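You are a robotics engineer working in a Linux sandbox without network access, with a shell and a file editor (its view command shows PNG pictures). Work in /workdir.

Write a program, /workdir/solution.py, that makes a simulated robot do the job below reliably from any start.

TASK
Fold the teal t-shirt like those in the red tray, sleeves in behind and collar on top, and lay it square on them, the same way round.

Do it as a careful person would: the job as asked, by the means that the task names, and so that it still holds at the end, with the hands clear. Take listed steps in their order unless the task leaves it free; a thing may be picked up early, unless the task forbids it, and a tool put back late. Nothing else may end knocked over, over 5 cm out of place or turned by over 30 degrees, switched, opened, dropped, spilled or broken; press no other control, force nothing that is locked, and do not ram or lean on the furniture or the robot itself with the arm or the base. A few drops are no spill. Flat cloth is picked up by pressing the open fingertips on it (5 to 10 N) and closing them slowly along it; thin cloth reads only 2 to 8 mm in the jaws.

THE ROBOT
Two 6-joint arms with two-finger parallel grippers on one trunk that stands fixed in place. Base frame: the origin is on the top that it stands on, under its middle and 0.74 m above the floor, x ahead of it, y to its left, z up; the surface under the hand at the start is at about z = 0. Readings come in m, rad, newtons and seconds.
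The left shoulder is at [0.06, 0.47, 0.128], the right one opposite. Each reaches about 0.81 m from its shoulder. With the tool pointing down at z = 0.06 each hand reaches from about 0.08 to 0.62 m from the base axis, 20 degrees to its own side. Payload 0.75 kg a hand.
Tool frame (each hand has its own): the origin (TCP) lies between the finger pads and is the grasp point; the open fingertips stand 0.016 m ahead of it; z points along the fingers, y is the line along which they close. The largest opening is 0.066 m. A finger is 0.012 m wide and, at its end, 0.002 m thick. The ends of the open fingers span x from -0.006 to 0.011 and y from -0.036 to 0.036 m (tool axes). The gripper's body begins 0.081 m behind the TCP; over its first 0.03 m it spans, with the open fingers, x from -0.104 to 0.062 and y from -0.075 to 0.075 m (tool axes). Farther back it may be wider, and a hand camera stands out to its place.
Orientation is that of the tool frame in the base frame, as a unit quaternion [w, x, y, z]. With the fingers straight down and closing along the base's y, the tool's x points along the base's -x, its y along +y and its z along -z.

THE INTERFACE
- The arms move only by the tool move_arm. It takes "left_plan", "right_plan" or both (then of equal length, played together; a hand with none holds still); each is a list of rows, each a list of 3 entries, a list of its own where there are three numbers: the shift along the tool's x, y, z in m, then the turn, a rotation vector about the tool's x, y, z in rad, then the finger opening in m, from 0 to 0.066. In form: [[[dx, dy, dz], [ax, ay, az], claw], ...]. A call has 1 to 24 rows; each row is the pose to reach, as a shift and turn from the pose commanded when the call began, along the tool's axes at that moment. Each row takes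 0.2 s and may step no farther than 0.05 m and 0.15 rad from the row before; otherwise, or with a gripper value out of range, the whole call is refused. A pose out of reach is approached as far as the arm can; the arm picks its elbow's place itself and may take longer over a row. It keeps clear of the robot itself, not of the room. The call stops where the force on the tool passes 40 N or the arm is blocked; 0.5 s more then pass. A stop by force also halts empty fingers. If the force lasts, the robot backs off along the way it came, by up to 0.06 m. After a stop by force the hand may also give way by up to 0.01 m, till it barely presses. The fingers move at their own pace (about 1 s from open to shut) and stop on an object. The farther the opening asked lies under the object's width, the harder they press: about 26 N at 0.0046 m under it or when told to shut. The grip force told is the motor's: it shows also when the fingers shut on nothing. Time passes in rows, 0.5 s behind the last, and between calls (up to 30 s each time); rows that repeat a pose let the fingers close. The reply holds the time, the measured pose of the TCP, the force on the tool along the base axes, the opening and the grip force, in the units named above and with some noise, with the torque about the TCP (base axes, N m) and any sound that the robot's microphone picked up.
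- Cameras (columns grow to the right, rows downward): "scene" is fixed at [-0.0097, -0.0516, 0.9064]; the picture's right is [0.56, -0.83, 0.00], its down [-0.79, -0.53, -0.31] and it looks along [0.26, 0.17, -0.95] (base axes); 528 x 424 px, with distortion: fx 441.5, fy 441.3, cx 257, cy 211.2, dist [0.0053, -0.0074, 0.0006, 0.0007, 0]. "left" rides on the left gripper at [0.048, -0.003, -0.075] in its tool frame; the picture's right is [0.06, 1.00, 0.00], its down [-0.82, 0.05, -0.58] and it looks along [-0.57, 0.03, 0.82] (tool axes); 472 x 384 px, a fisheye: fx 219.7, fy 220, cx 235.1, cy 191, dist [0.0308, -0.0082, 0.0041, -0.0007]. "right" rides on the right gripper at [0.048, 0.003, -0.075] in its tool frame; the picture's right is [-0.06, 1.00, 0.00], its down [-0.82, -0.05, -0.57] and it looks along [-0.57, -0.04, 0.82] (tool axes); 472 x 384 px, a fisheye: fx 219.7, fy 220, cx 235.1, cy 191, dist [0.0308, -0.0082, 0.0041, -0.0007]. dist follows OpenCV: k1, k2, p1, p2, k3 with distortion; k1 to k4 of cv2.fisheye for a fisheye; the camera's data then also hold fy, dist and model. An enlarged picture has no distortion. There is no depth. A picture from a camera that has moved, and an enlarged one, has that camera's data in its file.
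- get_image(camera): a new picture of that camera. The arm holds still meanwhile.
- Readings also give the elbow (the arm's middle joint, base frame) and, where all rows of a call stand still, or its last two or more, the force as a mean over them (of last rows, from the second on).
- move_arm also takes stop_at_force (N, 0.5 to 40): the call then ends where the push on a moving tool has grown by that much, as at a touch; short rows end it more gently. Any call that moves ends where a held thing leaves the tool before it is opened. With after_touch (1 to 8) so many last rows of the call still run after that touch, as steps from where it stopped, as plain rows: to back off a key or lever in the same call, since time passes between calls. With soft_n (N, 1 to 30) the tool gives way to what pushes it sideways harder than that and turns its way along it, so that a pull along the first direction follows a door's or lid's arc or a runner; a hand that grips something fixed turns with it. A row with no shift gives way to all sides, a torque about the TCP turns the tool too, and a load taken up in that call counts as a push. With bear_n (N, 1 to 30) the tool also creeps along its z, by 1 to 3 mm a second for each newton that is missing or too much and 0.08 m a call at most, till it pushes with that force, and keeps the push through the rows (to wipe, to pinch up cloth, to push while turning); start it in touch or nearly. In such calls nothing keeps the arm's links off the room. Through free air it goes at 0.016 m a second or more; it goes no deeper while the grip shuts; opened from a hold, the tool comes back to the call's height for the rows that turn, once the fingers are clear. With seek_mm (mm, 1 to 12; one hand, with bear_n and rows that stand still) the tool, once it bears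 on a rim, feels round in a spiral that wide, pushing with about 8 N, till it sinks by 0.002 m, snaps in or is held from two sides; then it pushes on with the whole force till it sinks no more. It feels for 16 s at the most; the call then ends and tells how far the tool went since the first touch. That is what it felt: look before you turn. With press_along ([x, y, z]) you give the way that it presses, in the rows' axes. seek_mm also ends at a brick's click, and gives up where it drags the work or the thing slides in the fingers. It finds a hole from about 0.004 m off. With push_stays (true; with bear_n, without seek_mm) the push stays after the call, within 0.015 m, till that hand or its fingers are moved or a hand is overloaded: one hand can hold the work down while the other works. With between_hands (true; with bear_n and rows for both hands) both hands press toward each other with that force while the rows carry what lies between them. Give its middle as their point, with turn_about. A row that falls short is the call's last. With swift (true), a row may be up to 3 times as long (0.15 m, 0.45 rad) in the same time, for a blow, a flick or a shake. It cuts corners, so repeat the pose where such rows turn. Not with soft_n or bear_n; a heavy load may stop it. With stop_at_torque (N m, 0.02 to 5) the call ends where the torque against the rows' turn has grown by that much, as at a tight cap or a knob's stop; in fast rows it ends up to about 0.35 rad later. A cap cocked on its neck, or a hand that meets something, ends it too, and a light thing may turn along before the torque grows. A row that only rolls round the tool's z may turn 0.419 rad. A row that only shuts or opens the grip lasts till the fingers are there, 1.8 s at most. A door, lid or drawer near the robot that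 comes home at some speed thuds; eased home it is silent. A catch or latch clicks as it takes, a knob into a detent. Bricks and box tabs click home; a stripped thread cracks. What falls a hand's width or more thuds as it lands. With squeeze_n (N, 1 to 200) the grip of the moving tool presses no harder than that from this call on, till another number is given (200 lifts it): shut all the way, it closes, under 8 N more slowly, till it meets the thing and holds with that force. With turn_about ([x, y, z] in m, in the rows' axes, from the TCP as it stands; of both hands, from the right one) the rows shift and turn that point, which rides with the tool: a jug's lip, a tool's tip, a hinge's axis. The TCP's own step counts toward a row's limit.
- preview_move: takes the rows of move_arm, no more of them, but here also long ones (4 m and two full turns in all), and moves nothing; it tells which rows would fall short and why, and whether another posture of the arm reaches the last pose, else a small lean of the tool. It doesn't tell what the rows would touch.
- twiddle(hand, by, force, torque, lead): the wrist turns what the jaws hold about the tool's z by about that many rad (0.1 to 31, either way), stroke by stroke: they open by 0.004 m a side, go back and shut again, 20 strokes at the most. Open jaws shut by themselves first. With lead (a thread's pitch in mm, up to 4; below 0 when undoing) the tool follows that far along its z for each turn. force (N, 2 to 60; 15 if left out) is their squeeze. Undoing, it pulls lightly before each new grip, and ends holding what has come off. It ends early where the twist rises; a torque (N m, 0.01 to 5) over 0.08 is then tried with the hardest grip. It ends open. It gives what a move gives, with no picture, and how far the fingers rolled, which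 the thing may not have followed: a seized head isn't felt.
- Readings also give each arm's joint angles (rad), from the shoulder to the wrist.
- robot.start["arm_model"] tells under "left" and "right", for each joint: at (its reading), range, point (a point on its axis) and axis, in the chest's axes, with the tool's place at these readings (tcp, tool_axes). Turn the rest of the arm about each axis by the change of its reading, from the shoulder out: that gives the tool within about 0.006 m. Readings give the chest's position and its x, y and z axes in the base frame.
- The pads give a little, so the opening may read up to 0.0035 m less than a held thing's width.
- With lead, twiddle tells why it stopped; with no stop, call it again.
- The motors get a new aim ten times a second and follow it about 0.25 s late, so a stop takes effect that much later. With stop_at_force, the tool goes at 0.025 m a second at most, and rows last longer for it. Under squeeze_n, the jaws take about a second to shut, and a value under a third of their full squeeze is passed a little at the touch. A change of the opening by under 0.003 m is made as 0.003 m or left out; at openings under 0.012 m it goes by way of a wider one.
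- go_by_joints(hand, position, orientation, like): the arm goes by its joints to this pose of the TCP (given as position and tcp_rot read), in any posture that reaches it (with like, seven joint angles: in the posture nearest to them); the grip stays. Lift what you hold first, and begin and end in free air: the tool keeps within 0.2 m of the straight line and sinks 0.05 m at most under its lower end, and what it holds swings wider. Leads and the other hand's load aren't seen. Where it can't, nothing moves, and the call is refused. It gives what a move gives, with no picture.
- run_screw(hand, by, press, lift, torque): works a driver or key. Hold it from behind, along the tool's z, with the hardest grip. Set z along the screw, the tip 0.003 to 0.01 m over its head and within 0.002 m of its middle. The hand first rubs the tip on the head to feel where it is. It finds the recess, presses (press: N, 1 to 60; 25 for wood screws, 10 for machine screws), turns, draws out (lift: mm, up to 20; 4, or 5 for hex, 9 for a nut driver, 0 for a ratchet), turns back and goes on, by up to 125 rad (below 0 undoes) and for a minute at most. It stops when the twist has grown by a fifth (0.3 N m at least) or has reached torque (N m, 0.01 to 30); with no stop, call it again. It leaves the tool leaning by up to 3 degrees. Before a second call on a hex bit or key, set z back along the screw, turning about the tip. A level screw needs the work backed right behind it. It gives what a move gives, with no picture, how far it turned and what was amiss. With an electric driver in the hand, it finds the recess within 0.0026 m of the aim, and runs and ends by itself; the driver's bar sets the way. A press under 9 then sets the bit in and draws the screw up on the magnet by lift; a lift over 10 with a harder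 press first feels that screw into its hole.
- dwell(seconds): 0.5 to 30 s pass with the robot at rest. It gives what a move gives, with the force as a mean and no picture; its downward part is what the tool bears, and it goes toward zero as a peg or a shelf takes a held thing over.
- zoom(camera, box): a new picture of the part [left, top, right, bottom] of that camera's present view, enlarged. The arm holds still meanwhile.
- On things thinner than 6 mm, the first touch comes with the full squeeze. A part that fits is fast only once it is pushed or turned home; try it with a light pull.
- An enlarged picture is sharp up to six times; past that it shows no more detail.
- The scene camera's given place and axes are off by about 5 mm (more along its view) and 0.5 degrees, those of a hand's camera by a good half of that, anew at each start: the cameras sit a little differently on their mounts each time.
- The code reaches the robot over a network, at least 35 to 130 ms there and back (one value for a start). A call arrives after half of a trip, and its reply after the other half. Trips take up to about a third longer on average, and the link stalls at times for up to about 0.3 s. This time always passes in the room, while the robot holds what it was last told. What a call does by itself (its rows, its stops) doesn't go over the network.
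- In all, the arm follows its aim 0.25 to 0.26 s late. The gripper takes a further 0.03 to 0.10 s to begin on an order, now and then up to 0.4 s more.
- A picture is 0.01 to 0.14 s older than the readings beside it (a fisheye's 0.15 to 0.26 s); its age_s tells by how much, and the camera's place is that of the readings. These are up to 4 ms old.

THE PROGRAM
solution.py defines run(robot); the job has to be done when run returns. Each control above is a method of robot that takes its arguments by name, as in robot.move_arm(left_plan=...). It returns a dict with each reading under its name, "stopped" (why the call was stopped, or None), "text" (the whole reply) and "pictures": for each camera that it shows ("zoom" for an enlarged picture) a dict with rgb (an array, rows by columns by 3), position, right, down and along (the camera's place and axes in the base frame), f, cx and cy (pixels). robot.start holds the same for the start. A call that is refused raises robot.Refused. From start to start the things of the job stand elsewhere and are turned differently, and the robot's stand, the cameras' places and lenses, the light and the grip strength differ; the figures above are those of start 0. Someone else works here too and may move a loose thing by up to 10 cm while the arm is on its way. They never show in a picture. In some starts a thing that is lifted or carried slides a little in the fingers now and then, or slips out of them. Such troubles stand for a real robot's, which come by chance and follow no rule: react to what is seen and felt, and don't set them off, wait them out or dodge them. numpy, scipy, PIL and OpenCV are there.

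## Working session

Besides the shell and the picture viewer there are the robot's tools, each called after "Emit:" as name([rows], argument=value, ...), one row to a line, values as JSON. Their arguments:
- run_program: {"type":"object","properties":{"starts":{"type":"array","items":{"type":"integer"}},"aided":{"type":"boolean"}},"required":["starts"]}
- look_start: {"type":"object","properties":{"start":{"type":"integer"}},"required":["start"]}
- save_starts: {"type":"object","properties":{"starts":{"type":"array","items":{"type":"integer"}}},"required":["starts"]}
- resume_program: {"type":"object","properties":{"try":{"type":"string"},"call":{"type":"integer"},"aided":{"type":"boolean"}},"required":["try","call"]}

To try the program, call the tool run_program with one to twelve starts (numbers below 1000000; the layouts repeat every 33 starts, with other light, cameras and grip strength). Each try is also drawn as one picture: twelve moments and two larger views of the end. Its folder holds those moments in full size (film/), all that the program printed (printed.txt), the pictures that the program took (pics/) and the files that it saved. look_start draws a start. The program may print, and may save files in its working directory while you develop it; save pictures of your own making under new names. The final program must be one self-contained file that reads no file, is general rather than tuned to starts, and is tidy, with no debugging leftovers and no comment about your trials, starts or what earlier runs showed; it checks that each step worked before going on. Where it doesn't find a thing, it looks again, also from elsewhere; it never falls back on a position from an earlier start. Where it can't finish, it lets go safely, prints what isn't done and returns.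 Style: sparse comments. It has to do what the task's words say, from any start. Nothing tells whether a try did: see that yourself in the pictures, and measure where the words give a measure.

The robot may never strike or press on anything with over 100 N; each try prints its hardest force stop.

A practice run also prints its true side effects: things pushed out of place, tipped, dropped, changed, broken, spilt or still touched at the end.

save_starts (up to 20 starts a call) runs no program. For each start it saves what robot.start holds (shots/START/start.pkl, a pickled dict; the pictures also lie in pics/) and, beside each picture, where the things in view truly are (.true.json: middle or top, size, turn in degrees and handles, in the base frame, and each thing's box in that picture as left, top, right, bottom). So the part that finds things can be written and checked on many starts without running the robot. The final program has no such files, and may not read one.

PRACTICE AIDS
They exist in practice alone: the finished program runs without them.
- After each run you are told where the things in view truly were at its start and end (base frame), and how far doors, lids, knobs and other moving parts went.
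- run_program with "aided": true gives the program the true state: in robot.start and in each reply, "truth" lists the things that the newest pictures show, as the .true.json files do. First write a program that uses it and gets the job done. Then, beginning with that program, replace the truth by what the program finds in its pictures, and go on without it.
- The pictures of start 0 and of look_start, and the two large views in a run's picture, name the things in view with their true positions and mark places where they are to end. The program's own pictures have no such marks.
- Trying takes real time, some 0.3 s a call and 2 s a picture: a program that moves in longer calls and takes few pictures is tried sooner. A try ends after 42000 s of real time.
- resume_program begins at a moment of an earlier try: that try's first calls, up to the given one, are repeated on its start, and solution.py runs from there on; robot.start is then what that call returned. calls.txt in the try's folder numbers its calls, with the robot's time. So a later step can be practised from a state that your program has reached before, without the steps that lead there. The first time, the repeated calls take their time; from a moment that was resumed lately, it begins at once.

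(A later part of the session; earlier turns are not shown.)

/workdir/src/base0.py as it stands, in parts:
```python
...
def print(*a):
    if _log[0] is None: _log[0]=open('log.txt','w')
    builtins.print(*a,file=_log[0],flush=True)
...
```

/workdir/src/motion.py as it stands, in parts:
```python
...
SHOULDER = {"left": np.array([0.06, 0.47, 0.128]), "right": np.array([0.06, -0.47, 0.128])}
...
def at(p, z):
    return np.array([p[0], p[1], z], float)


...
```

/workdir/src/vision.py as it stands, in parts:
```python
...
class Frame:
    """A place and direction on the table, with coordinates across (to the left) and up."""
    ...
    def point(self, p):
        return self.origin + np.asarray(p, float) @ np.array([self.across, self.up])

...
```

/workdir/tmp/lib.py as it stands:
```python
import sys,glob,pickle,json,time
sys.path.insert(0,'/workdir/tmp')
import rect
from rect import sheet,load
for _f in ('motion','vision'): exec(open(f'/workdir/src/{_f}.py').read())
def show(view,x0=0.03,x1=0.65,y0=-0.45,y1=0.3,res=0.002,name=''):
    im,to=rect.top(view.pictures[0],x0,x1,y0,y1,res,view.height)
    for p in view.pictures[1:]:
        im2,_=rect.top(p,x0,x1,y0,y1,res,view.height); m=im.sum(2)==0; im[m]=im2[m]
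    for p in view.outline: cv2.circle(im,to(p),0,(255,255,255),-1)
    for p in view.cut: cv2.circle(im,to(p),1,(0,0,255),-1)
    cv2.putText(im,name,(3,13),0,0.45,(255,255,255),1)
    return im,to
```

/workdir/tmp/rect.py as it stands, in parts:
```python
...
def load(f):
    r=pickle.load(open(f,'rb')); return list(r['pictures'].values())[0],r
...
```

View /workdir/tmp/v.png

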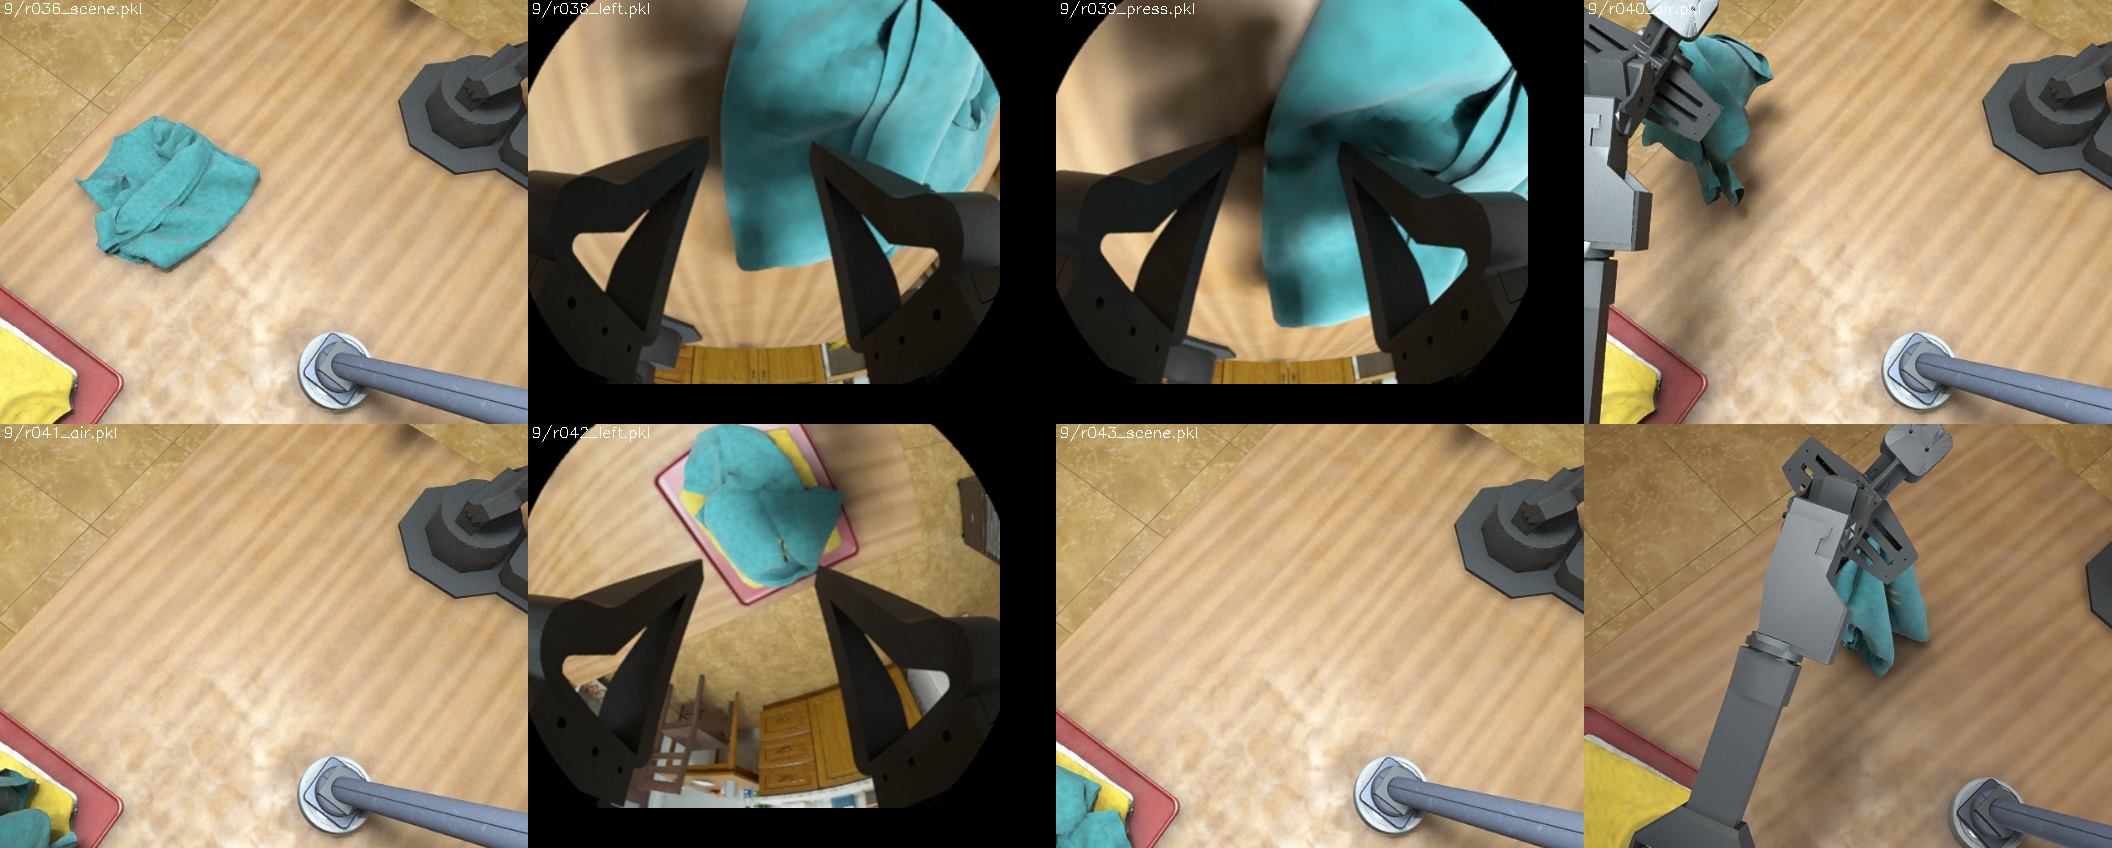

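```bash
cd /workdir
python3 - <<'E'
exec(open('/workdir/tmp/lib.py').read())
for n in range(33):
    T=json.load(open(f'/workdir/shots/{n}/pics/000_scene.true.json'))['things']; p=[t for t in T if 'yellow' in t['name']][0]
    F=Frame(p['centre'][:2],np.radians(p['yaw']+90)); far='right' if p['centre'][1]>0 else 'left'
    way=[(0.17,0.316),(0.13,0.236),(0.03,0.176),(-0.105,0.064)]
    def d(s): return [np.linalg.norm(at(F.point((0.075+s*0.64,u+s*0.77)),z)-SHOULDER[far]) for u,z in way]
    s=0
    while max(d(s))>0.78 and s<0.3: s+=0.005
    print(n,np.round(d(0),2),round(s,3),end=' | ' if n%2==0 else '\n')
E
```

```text
0 [0.74 0.7  0.65 0.62] 0 | 1 [0.7  0.69 0.72 0.78] 0.005
2 [0.78 0.77 0.77 0.8 ] 0.025 | 3 [0.68 0.68 0.74 0.84] 0.06
4 [0.65 0.65 0.69 0.77] 0 | 5 [0.68 0.68 0.72 0.79] 0.015
6 [0.72 0.73 0.78 0.87] 0.095 | 7 [0.67 0.64 0.63 0.64] 0
8 [0.74 0.74 0.78 0.85] 0.075 | 9 [0.73 0.73 0.76 0.82] 0.05
10 [0.73 0.72 0.74 0.8 ] 0.025 | 11 [0.71 0.69 0.71 0.76] 0
12 [0.67 0.67 0.71 0.79] 0.01 | 13 [0.77 0.75 0.76 0.79] 0.02
14 [0.8  0.79 0.81 0.85] 0.085 | 15 [0.67 0.64 0.63 0.64] 0
16 [0.65 0.64 0.67 0.74] 0 | 17 [0.74 0.72 0.74 0.78] 0.005
18 [0.77 0.76 0.77 0.82] 0.045 | 19 [0.69 0.69 0.74 0.83] 0.05
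20 [0.69 0.71 0.78 0.89] 0.115 | 21 [0.73 0.73 0.76 0.84] 0.065
22 [0.64 0.64 0.69 0.78] 0 | 23 [0.77 0.78 0.83 0.92] 0.145
24 [0.73 0.71 0.69 0.7 ] 0 | 25 [0.71 0.7  0.72 0.79] 0.01
26 [0.69 0.7  0.77 0.87] 0.095 | 27 [0.66 0.65 0.68 0.74] 0
28 [0.88 0.86 0.85 0.86] 0.3 | 29 [0.77 0.77 0.81 0.88] 0.11
30 [0.7  0.71 0.78 0.89] 0.115 | 31 [0.74 0.75 0.8  0.89] 0.115
32 [0.76 0.74 0.73 0.74] 0 | 
```

```bash
cd /workdir && cat build.sh && wc -l src/*.py exp/*.py && cat src/motion.py src/dev.py
```

```text
#!/bin/bash
cd /workdir; cat src/motion.py src/dev.py src/vision.py src/hands.py "$@" > solution.py
  144 src/base0.py
   19 src/dev.py
   93 src/hands.py
  149 src/motion.py
  224 src/vision.py
   24 exp/common.py
   17 exp/e1.py
   24 exp/e2.py
   42 exp/e3.py
   29 exp/e4.py
   41 exp/e5.py
  111 exp/e6.py
  917 total
import numpy as np
import cv2
from scipy import ndimage
from scipy.optimize import least_squares, minimize
from scipy.spatial.transform import Rotation, Slerp

HANDS = ("left", "right")
SHOULDER = {"left": np.array([0.06, 0.47, 0.128]), "right": np.array([0.06, -0.47, 0.128])}
UPPER_ARM, FOREARM, HAND = 0.306, 0.3, 0.2
TIP = np.array([0.004, 0, 0.016])
SQUEEZE = 15


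def at(p, z):
    return np.array([p[0], p[1], z], float)


def unit(v):
    return np.asarray(v, float) / max(np.linalg.norm(v), 1e-9)


def angle(v):
    return np.arctan2(v[1], v[0])


def along(a):
    return np.array([np.cos(a), np.sin(a)])


def wrap(a, period=2 * np.pi):
    return (a + period / 2) % period - period / 2


def heading(hand, p):
    return angle(np.asarray(p)[:2] - SHOULDER[hand][:2])


def upright(yaw, lean=0.0, dip=0.0):
    """Fingers down and closing across yaw; lean tips them toward yaw, dip toward its left."""
    return Rotation.from_euler("ZYX", [yaw, np.pi - lean, -dip]).as_matrix()


def in_reach(hand, p, fingers):
    """Whether the arm gets to p with the fingers pointing along each row of fingers."""
    wrist = p - HAND * fingers - SHOULDER[hand]
    flat, far = np.hypot(wrist[:, 0], wrist[:, 1]), np.linalg.norm(wrist, axis=1)
    rise = np.arctan2(wrist[:, 2], flat) + np.arccos(np.clip(
        (UPPER_ARM ** 2 + far ** 2 - FOREARM ** 2) / (2 * UPPER_ARM * far), -1, 1))
    elbow = UPPER_ARM * np.c_[wrist[:, :2] * (np.cos(rise) / flat)[:, None], np.sin(rise)]
    bend = np.sum((wrist - elbow) * fingers, axis=1) / FOREARM
    return (far < 0.585) & (far > 0.16) & (bend > np.cos(1.95))


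def reaching(hand, p, rot):
    """rot, tipped away from the shoulder as little as is needed to get to p."""
    if in_reach(hand, p, rot[None, :, 2])[0]:
        return rot
    side = at(along(heading(hand, p) - np.pi / 2), 0)
    turns = Rotation.from_rotvec(np.arange(0, 1.9, 0.01)[:, None] * side)
    fingers = turns.apply(rot[:, 2])
    good = in_reach(hand, p, fingers)
    best = np.argmax(good) if good.any() else np.argmax(fingers @ (p - SHOULDER[hand]))
    return turns[int(best)].as_matrix() @ rot


def pinch_pose(hand, xy, closing, least_lean=0.0):
    """The orientation nearest to the wanted closing line that sets both fingertips down at xy."""
    ahead = heading(hand, xy)
    off = wrap(angle(closing) - np.pi / 2 - ahead, np.pi)
    leans = np.arange(least_lean, 0.8, 0.02)
    for share in np.linspace(1, 0, 11):
        yaw = ahead + off * share
        fingers = np.c_[np.sin(leans)[:, None] * along(yaw), -np.cos(leans)]
        good = in_reach(hand, at(xy, 0.04), fingers) & (leans < 0.8 - 0.25 * share)
        if good.any():
            return upright(yaw, leans[np.argmax(good)])
    return None


class Arms:
    def __init__(self, robot):
        self.robot, self.reading = robot, robot.start
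        self.aim, self.rot, self.claw = {}, {}, {}
        for hand in HANDS:
            self.resync(hand)
            self.claw[hand] = min(self.width(hand), 0.066)

    def place(self, hand):
        return np.array(self.reading[hand + "_position"])

    def facing(self, hand):
        return Rotation.from_quat(np.roll(self.reading[hand + "_tcp_rot"], -1)).as_matrix()

    def width(self, hand):
        return self.reading[hand + "_grip_width"]

    def force(self, hand):
        return np.array(self.reading[hand + "_force"])

    def resync(self, hand):
        self.aim[hand], self.rot[hand] = self.place(hand), self.facing(hand)

    def play(self, rows, **options):
        """Runs rows of (place, orientation, opening) for each hand; False if they were cut short."""
        for first in range(0, len(next(iter(rows.values()))), 24):
            part = {hand: rows[hand][first:first + 24] for hand in rows}
            plans = {hand + "_plan": [[(self.rot[hand].T @ (p - self.aim[hand])).tolist(),
                                       Rotation.from_matrix(self.rot[hand].T @ rot).as_rotvec().tolist(),
                                       float(claw)] for p, rot, claw in part[hand]] for hand in part}
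            self.reading = self.robot.move_arm(**plans, **options)
            for hand in part:
                self.aim[hand], self.rot[hand], self.claw[hand] = part[hand][-1]
            log_move(self, part)  #DEV
            if self.reading["stopped"]:
                for hand in part:
                    self.resync(hand)
                return False
        return True

    def route(self, ways, step=0.047):
        """Rows through each hand's waypoints (place, orientation, opening); None keeps an entry."""
        count = max(len(way) for way in ways.values())
        dense, cost = {}, np.full(6 * count, 1e-6)
        for hand, way in ways.items():
            last = (self.aim[hand], self.rot[hand], self.claw[hand])
            poses = [last]
            for point in list(way) + [(None, None, None)] * (count - len(way)):
                p, rot, claw = (old if new is None else new for old, new in zip(last, point))
                p, turn = np.asarray(p, float), Rotation.from_matrix(last[1].T @ rot).as_rotvec()
                for t in np.arange(1, 7) / 6:
                    q = last[0] + (p - last[0]) * t
                    poses.append((q, reaching(hand, q, last[1] @ Rotation.from_rotvec(turn * t).as_matrix()), claw))
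                last = (p, rot, claw)
            places, rots = np.array([p[0] for p in poses]), Rotation.from_matrix([p[1] for p in poses])
            cost = np.maximum.reduce([cost, np.linalg.norm(np.diff(places, axis=0), axis=1) / step,
                                      (rots[:-1].inv() * rots[1:]).magnitude() / max(0.145, 3 * step)])
            dense[hand] = places, rots, [p[2] for p in poses]
        clock = np.r_[0, np.cumsum(cost)]
        ticks = np.linspace(0, clock[-1], int(np.ceil(clock[-1])) + 1)[1:]
        return {hand: list(zip(np.stack([np.interp(ticks, clock, c) for c in places.T], axis=1),
                               Slerp(clock, rots)(ticks).as_matrix(),
                               [claws[i] for i in np.searchsorted(clock, ticks)]))
                for hand, (places, rots, claws) in dense.items()}

    def move(self, ways, step=0.047, **options):
        return self.play(self.route(ways, step), **options)

    def grip(self, hands, claw):
        return self.play({hand: [(self.aim[hand], self.rot[hand], claw)] for hand in hands}, squeeze_n=SQUEEZE)
import time as _time, pickle as _pickle, builtins as _builtins
_D={'f':None,'n':0,'t0':_time.time(),'truth':None}
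def log(*a):
    if _D['f'] is None: _D['f']=open('log.txt','w')
    with np.printoptions(precision=3,suppress=True,linewidth=200): _builtins.print(*a,file=_D['f'],flush=True)
def log_move(s,part):
    L=s.reading; _D['calls']=_D.get('calls',0)+1
    log(f"  mv{_D['calls']} t={L['time_s']} w={_time.time()-_D['t0']:.0f} n={len(next(iter(part.values())))}",L['stopped'] or '',
        *[f"| {h[0]} {np.round(s.place(h),3).tolist()} e{np.round(1000*(s.place(h)-s.aim[h])).astype(int).tolist()} r{np.degrees(Rotation.from_matrix(s.facing(h)@s.rot[h].T).magnitude()):.0f} F{np.round(s.force(h)).astype(int).tolist()} g{1000*s.width(h):.1f}/{L[h+'_grip_force']:.0f}" for h in part])
    if L['stopped'] or any(np.linalg.norm(s.place(h)-s.aim[h])>0.022 for h in part): log('   TEXT',L['text'].split('time_s')[0][:400],L['text'][-300:].replace(chr(10),' '))
def keep(arms,r,name):
    _D['n']+=1; _D['calls']=_D.get('calls',0)+1; _D['truth']=r.get('truth')
    r=dict(r); r['pictures']={k:{a:b for a,b in p.items() if a!='masks'} for k,p in r['pictures'].items()}; r['readings']={k:v for k,v in arms.reading.items() if k not in('pictures','truth','text')}
    _pickle.dump(r,open(f"r{_D['n']:03d}_{name}.pkl",'wb'))
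    log(f"  pic{_D['n']} call{_D['calls']} {name}")
def shot(arms,cam,name=None,box=None):
    r=arms.robot.get_image(camera=cam) if box is None else arms.robot.zoom(camera=cam,box=[int(x) for x in box])
    keep(arms,r,name or cam); return r['pictures'][cam if box is None else 'zoom']
def truth(name='teal'): return ([t for t in _D['truth'] or [] if name in t['name']]+[None])[0]
```

```bash
cd /workdir && cat src/vision.py src/hands.py
```

```text
CELL = 0.002
CORNER = np.array([-0.1, -0.64])
GRID = CORNER + CELL * np.stack(np.meshgrid(np.arange(440), np.arange(640), indexing="ij"), axis=-1)

# Half of the shirt's outline from the hem's middle to the neck: across, then up.
PATTERN = np.array([[0, 0], [0.158, 0], [0.159, 0.255], [0.204, 0.252], [0.245, 0.336],
                    [0.128, 0.397], [0.06, 0.424], [0.05, 0.436], [0.025, 0.427], [0, 0.425]])
HALF, SHOULDER_TOP, LENGTH = PATTERN[1, 0], PATTERN[5, 1], PATTERN[-1, 1]


class Frame:
    """A place and direction on the table, with coordinates across (to the left) and up."""

    def __init__(self, origin, turn):
        self.origin, self.turn = np.asarray(origin, float), turn
        self.up, self.across = along(turn), along(turn + np.pi / 2)

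    def point(self, p):
        return self.origin + np.asarray(p, float) @ np.array([self.across, self.up])

    def local(self, p):
        return (np.asarray(p, float) - self.origin) @ np.array([self.across, self.up]).T


def pixels(picture, points):
    d = points - picture["position"]
    x, y, z = d @ picture["right"], d @ picture["down"], d @ picture["along"]
    k = picture.get("dist")
    if picture.get("model") == "fisheye":
        r = np.hypot(x, y) + 1e-9
        t = np.arctan2(r, z)
        scale = np.where(t < 1.1, t * np.polyval([*k[3::-1], 1], t * t) / r, 1e3)
    else:
        scale = 1 / np.maximum(z, 1e-3)
        if k is not None:
            scale = scale * np.polyval([k[1], k[0], 1], np.minimum((x * x + y * y) * scale ** 2, 1))
    return ((picture["cx"] + picture["f"] * x * scale).astype(np.float32),
            (picture["cy"] + picture.get("fy", picture["f"]) * y * scale).astype(np.float32))


def project(picture, layer, points, height):
    u, v = pixels(picture, np.concatenate([points, np.full(points.shape[:-1] + (1,), height)], axis=-1))
    return cv2.remap(layer.astype(np.float32), u, v, cv2.INTER_LINEAR)


def opened(mask, size):
    return cv2.morphologyEx(mask.astype(np.uint8), cv2.MORPH_OPEN, np.ones((size, size))) > 0


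def grown(mask, size):
    return cv2.dilate(mask.astype(np.uint8), cv2.getStructuringElement(cv2.MORPH_ELLIPSE, (size, size))) > 0


def colours(picture):
    """Masks of the picture: teal, red, yellow, and what the robot's own dark parts don't hide."""
    if "masks" not in picture:
        r, g, b = np.moveaxis(np.log(cv2.GaussianBlur(picture["rgb"].astype(np.float32), (0, 0), 0.8) + 4), -1, 0)
        cool, blue = g - r, b - g
        teal = opened((cool > 0.15) & (cool - blue > 0.2) & (blue > -0.25) & (g > np.log(24)), 2)
        hidden = opened(~teal & (g < np.log(125)) & ((cool + blue > -0.16) | (g < np.log(22))), 5)
        picture["masks"] = {"teal": teal, "seen": teal | ~grown(hidden, 5),
                            "red": opened((cool - 0.8 * blue < -0.18) & (blue > -0.25), 2),
                            "yellow": opened((blue < -0.35) & (cool > 0.05 + 0.3 * blue), 2)}
    return picture["masks"]


def signs(picture, points, height, colour="teal"):
    """Over points at a height: 1 where the colour is, -1 where it isn't, 0 where that isn't seen."""
    masks = colours(picture)
    return project(picture, masks["seen"] * (2.0 * masks[colour] - 1), points, height)


def sample(raster, points):
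    index = (np.asarray(points) - CORNER) / CELL
    return ndimage.map_coordinates(raster, np.moveaxis(index, -1, 0), order=1, mode="nearest")


def largest(mask):
    labels, count = ndimage.label(mask)
    return labels == 1 + np.argmax(np.bincount(labels.ravel(), minlength=2)[1:]) if count else mask


def shift_to_match(raster, picture, spot, height, spread, limit):
    """How far the picture shows the raster's teal shape around spot shifted, and how well they agree."""
    inner, outer = int(2.2 * spread / CELL), int(limit / CELL)
    steps = np.arange(-inner - outer, inner + outer + 1) * CELL
    offsets = np.stack(np.meshgrid(steps, steps, indexing="ij"), axis=-1)
    middle = offsets[outer:-outer, outer:-outer]
    wanted = (sample(raster, spot + middle) * np.exp(-(middle ** 2).sum(-1) / (2 * spread ** 2))).astype(np.float32)
    seen = signs(picture, spot + offsets, height)
    overlap = cv2.matchTemplate(np.abs(seen), np.abs(wanted), cv2.TM_CCORR) / np.abs(wanted).sum()
    agreement = cv2.matchTemplate(seen, wanted, cv2.TM_CCORR) / np.abs(wanted).sum() / (overlap + 0.01)
    shifts = offsets[inner:-inner, inner:-inner]
    best = np.unravel_index(np.argmax(agreement - 0.06 * (shifts ** 2).sum(-1) / limit ** 2), agreement.shape)
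    return shifts[best], agreement[best]


def turned(picture, turn):
    rot = Rotation.from_rotvec(turn)
    return dict(picture, **{axis: rot.apply(picture[axis]) for axis in ("right", "down", "along")})


class View:
    """The table from above, put together from pictures."""

    def __init__(self, picture, height=0.004):
        self.height, self.pictures = height, [picture]
        self.teal = signs(picture, GRID, height)
        self.trace()

    def add(self, picture):
        """Fills unseen parts from a hand's picture, whose aim is first matched to what is known."""
        border = grown(self.shape, 31) & grown(~self.shape, 31) & (np.abs(self.teal) > 0.9)
        if border.sum() > 300:
            points, known = GRID[border][None, ::5], self.teal[border][::5]
            masks = colours(picture)
            layer = masks["seen"] * (2.0 * masks["teal"] - 1)
            turn = np.zeros(3)
            for blur in (8, 2):
                soft, seen = (cv2.GaussianBlur(m.astype(np.float32), (0, 0), blur) for m in (layer, masks["seen"]))

                def mismatch(t):
                    camera = turned(picture, t)
                    cover = project(camera, seen, points, self.height)[0]
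                    return (t @ t - project(camera, soft, points, self.height)[0] @ known / (cover.sum() + 20))

                turn = minimize(mismatch, turn, method="Nelder-Mead", options={
                    "initial_simplex": turn + np.r_[np.zeros((1, 3)), np.eye(3) * blur * 0.005],
                    "xatol": 1e-3, "fatol": 1e-3}).x
            picture = turned(picture, turn)
        self.pictures.append(picture)
        self.teal = np.clip(self.teal + 2 * (1 - np.abs(self.teal)) * signs(picture, GRID, self.height), -1, 1)
        self.trace()

    def trace(self):
        self.shape = ndimage.binary_fill_holes(largest(opened(self.teal > 0.05, 2)))
        self.area = self.shape.sum() * CELL ** 2
        unseen = opened(~self.shape & (self.teal > -0.5), 3)
        self.sign = np.where(self.shape, 1, np.where(unseen, 0, -1)).astype(np.float32)
        rim = self.shape & grown(~self.shape, 3)
        self.cut = GRID[rim & grown(unseen, 5)]
        self.outline = GRID[rim]
        mask = self.shape.astype(np.uint8)
        self.depth = CELL * np.where(self.shape, cv2.distanceTransform(mask, cv2.DIST_L2, 5) - 0.5,
                                     0.5 - cv2.distanceTransform(1 - mask, cv2.DIST_L2, 5))

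    def layer(self, pick):
        """pick(picture) over the table, from the first picture that sees each place."""
        out, todo = np.zeros(self.shape.shape, np.float32), np.ones(self.shape.shape, bool)
        for picture in self.pictures:
            here = todo & (project(picture, colours(picture)["seen"], GRID, self.height) > 0.9)
            out[here] = project(picture, pick(picture), GRID, self.height)[here]
            todo &= ~here
        return out

    def edge(self, start, direction):
        """Where the way from start along direction leaves the cloth."""
        way = start + np.arange(0, 0.5, 0.001)[:, None] * direction
        return way[np.argmax(sample(self.depth, way) < 0)]


def stitches(corners, pitch=0.008):
    """Points along a half outline and its mirror image."""
    points = np.concatenate([np.linspace(a, b, int(np.linalg.norm(b - a) / pitch) + 1, endpoint=False)
                             for a, b in zip(corners[:-1], corners[1:])])
    return np.r_[points, points * [-1, 1]]


HEM_PART = stitches(np.r_[PATTERN[:2], [[HALF, 0.17]]])
TOP_PART = stitches(PATTERN[5:])


def misfit(view, frame, points):
    return np.abs(sample(view.depth, frame.point(points)))


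def fit(view, frame, points):
    found = least_squares(lambda q: sample(view.depth, Frame(q[:2], q[2]).point(points)),
                          [*frame.origin, frame.turn], loss="cauchy", f_scale=0.003,
                          x_scale=[0.01, 0.01, 0.05], max_nfev=25)
    return Frame(found.x[:2], found.x[2])


def find_hem(view):
    """The shirt's frame from its hem and sides, and the share of them that the outline shows."""
    contour = max(cv2.findContours(view.shape.astype(np.uint8), cv2.RETR_EXTERNAL, cv2.CHAIN_APPROX_NONE)[0], key=len)
    corners = CORNER + CELL * cv2.approxPolyDP(cv2.convexHull(contour), 0.006 / CELL, True)[:, 0, ::-1]
    middle = GRID[view.shape].mean(axis=0)
    guesses = []
    for a in corners:
        for b in corners:
            frame = Frame((a + b) / 2, angle(b - a) - np.pi / 2)
            if abs(np.linalg.norm(b - a) - 2 * HALF) < 0.06 and frame.local(middle)[1] > 0:
                guesses.append((np.minimum(misfit(view, frame, HEM_PART), 0.03).mean(), frame))
    best = None, 0.0
    for _, frame in sorted(guesses, key=lambda guess: guess[0])[:4]:
        frame = fit(view, frame, HEM_PART)
        share = np.mean(np.exp(-(misfit(view, frame, HEM_PART) / 0.012) ** 2))
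        if share > best[1]:
            best = frame, share
    return best


def find_ends(view):
    """The two points of the outline that lie farthest apart."""
    hull = cv2.convexHull(view.outline.astype(np.float32))[:, 0].astype(float)
    far = np.linalg.norm(hull[:, None] - hull, axis=-1)
    return hull[list(np.unravel_index(np.argmax(far), far.shape))]


def beyond(frame, size, points):
    """How far the points lie outside the rectangle of that size around the frame's origin."""
    return (np.abs(frame.local(points)) - np.asarray(size) / 2).max(axis=-1)


def rectangle(outline, turn):
    """The rectangle that most of the outline follows: its middle's frame, and its width and length."""
    span = np.percentile(Frame((0, 0), turn).local(outline), [5, 95], axis=0)
    guess = [*Frame((0, 0), turn).point(span.mean(axis=0)), turn, *(span[1] - span[0])]
    q = least_squares(lambda q: beyond(Frame(q[:2], q[2]), q[3:], outline), guess, loss="soft_l1",
                      f_scale=0.004, x_scale=[0.01, 0.01, 0.05, 0.01, 0.01], max_nfev=40).x
    return Frame(q[:2], q[2]), q[3:]


SIDE = {"left": 1, "right": -1}
PARK = {"left": (0.25, 0.48, 0.2), "right": (0.25, -0.52, 0.2)}


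class Setback(Exception):
    pass


class Hands(Arms):
    def picture(self, camera):
        return shot(self, camera)  #DEV
        return self.robot.get_image(camera=camera)["pictures"][camera]

    def rise(self, hand, height):
        return at(self.aim[hand], max(self.aim[hand][2], height)), None, None

    def park(self, hands=HANDS):
        away = [hand for hand in hands if np.linalg.norm(self.aim[hand] - PARK[hand]) > 0.02]
        if away:
            self.move({hand: [self.rise(hand, 0.13), (PARK[hand], upright(0), None)] for hand in away})

    def peer(self, hand, spot, height=0.3):
        """A picture from the hand's camera, looking down on spot past the fingers."""
        yaw = heading(hand, spot)
        place = at(spot - 0.01 * along(yaw), height)
        rot = reaching(hand, place, upright(yaw))
        place[:2] -= height * rot[:2, 2] / -rot[2, 2] * 0.6
        self.move({hand: [self.rise(hand, 0.15), (place, upright(yaw), 0.05)]})
        return self.picture(hand)

    def survey(self, height=0.004):
        self.park()
        view = View(self.picture("scene"), height)
        for _ in range(3):
            if len(view.cut) < 8:
                break
            spot = view.cut[np.argmin(np.linalg.norm(view.cut - view.cut.mean(axis=0), axis=1))]
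            spot = spot + 0.03 * unit(spot - GRID[view.shape].mean(axis=0))
            hand = "left" if spot[1] > 0 else "right"
            self.park([other for other in HANDS if other != hand])
            view.add(self.peer(hand, spot))
        return view

    def pinch(self, view, spots, opening, floor=0.0, clear=0.08, lean=0.0):
        """Pinches the cloth at each hand's (spot, closing line), aiming by the hands' cameras."""
        rots = {hand: pinch_pose(hand, *spots[hand], lean) for hand in spots}
        if any(rot is None for rot in rots.values()):
            raise Setback("the cloth is out of reach")
        self.park([hand for hand in HANDS if hand not in spots])
        tips = {hand: spots[hand][0] for hand in spots}

        def tcp(hand, height):
            return at(tips[hand], floor + height) - rots[hand] @ TIP

        self.move({hand: [self.rise(hand, floor + clear + 0.02), (tcp(hand, clear), rots[hand], opening),
                          (tcp(hand, 0.022 + view.height - floor), None, None)] for hand in spots})
        for hand in spots:
            shift, agreement = shift_to_match(view.sign, self.picture(hand), tips[hand], view.height, 0.022, 0.036)
            log('  aim', hand, tips[hand], shift, round(float(agreement), 2))  #DEV
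            if agreement < 0.55:
                raise Setback("the cloth is not where it was seen")
            # The soft joints trail sideways as they did on the way, and give outward under the press.
            out, lag = along(heading(hand, tips[hand])), (self.place(hand) - self.aim[hand])[:2]
            tips[hand] = tips[hand] + shift - 0.6 * (lag - out * (lag @ out)) - 0.004 * out
        self.move({hand: [(tcp(hand, 0.012), None, None), (tcp(hand, -0.005), None, None)] for hand in spots}, step=0.015)
        light = [hand for hand in spots if self.place(hand)[2] - self.aim[hand][2] < 0.0065]
        if light:
            self.move({hand: [(tcp(hand, -0.009), None, None)] for hand in light})
        for hand in spots: shot(self, hand, 'press')  #DEV
        self.grip(spots, 0.0)
        return {hand: self.place(hand)[:2] + (rots[hand] @ TIP)[:2] - spots[hand][0] for hand in spots}

    def holding(self, hands):
        return all(0.0008 < self.width(hand) for hand in hands)

    def carry(self, ways, step=0.047):
        """Moves the fingertips through (place, orientation) with the cloth in them."""
        rows = {}
        for hand, way in ways.items():
            rot, rows[hand] = self.rot[hand], []
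            for place, turn in way:
                rot = rot if turn is None else turn
                rows[hand].append((place - reaching(hand, place - rot @ TIP, rot) @ TIP, rot, None))
        if not self.move(rows, step) or not self.holding(ways):
            raise Setback("the cloth slipped")

    def tip(self, hand):
        return self.aim[hand] + self.rot[hand] @ TIP

    def release(self, hands, opening=0.024):
        self.grip(hands, opening)
```

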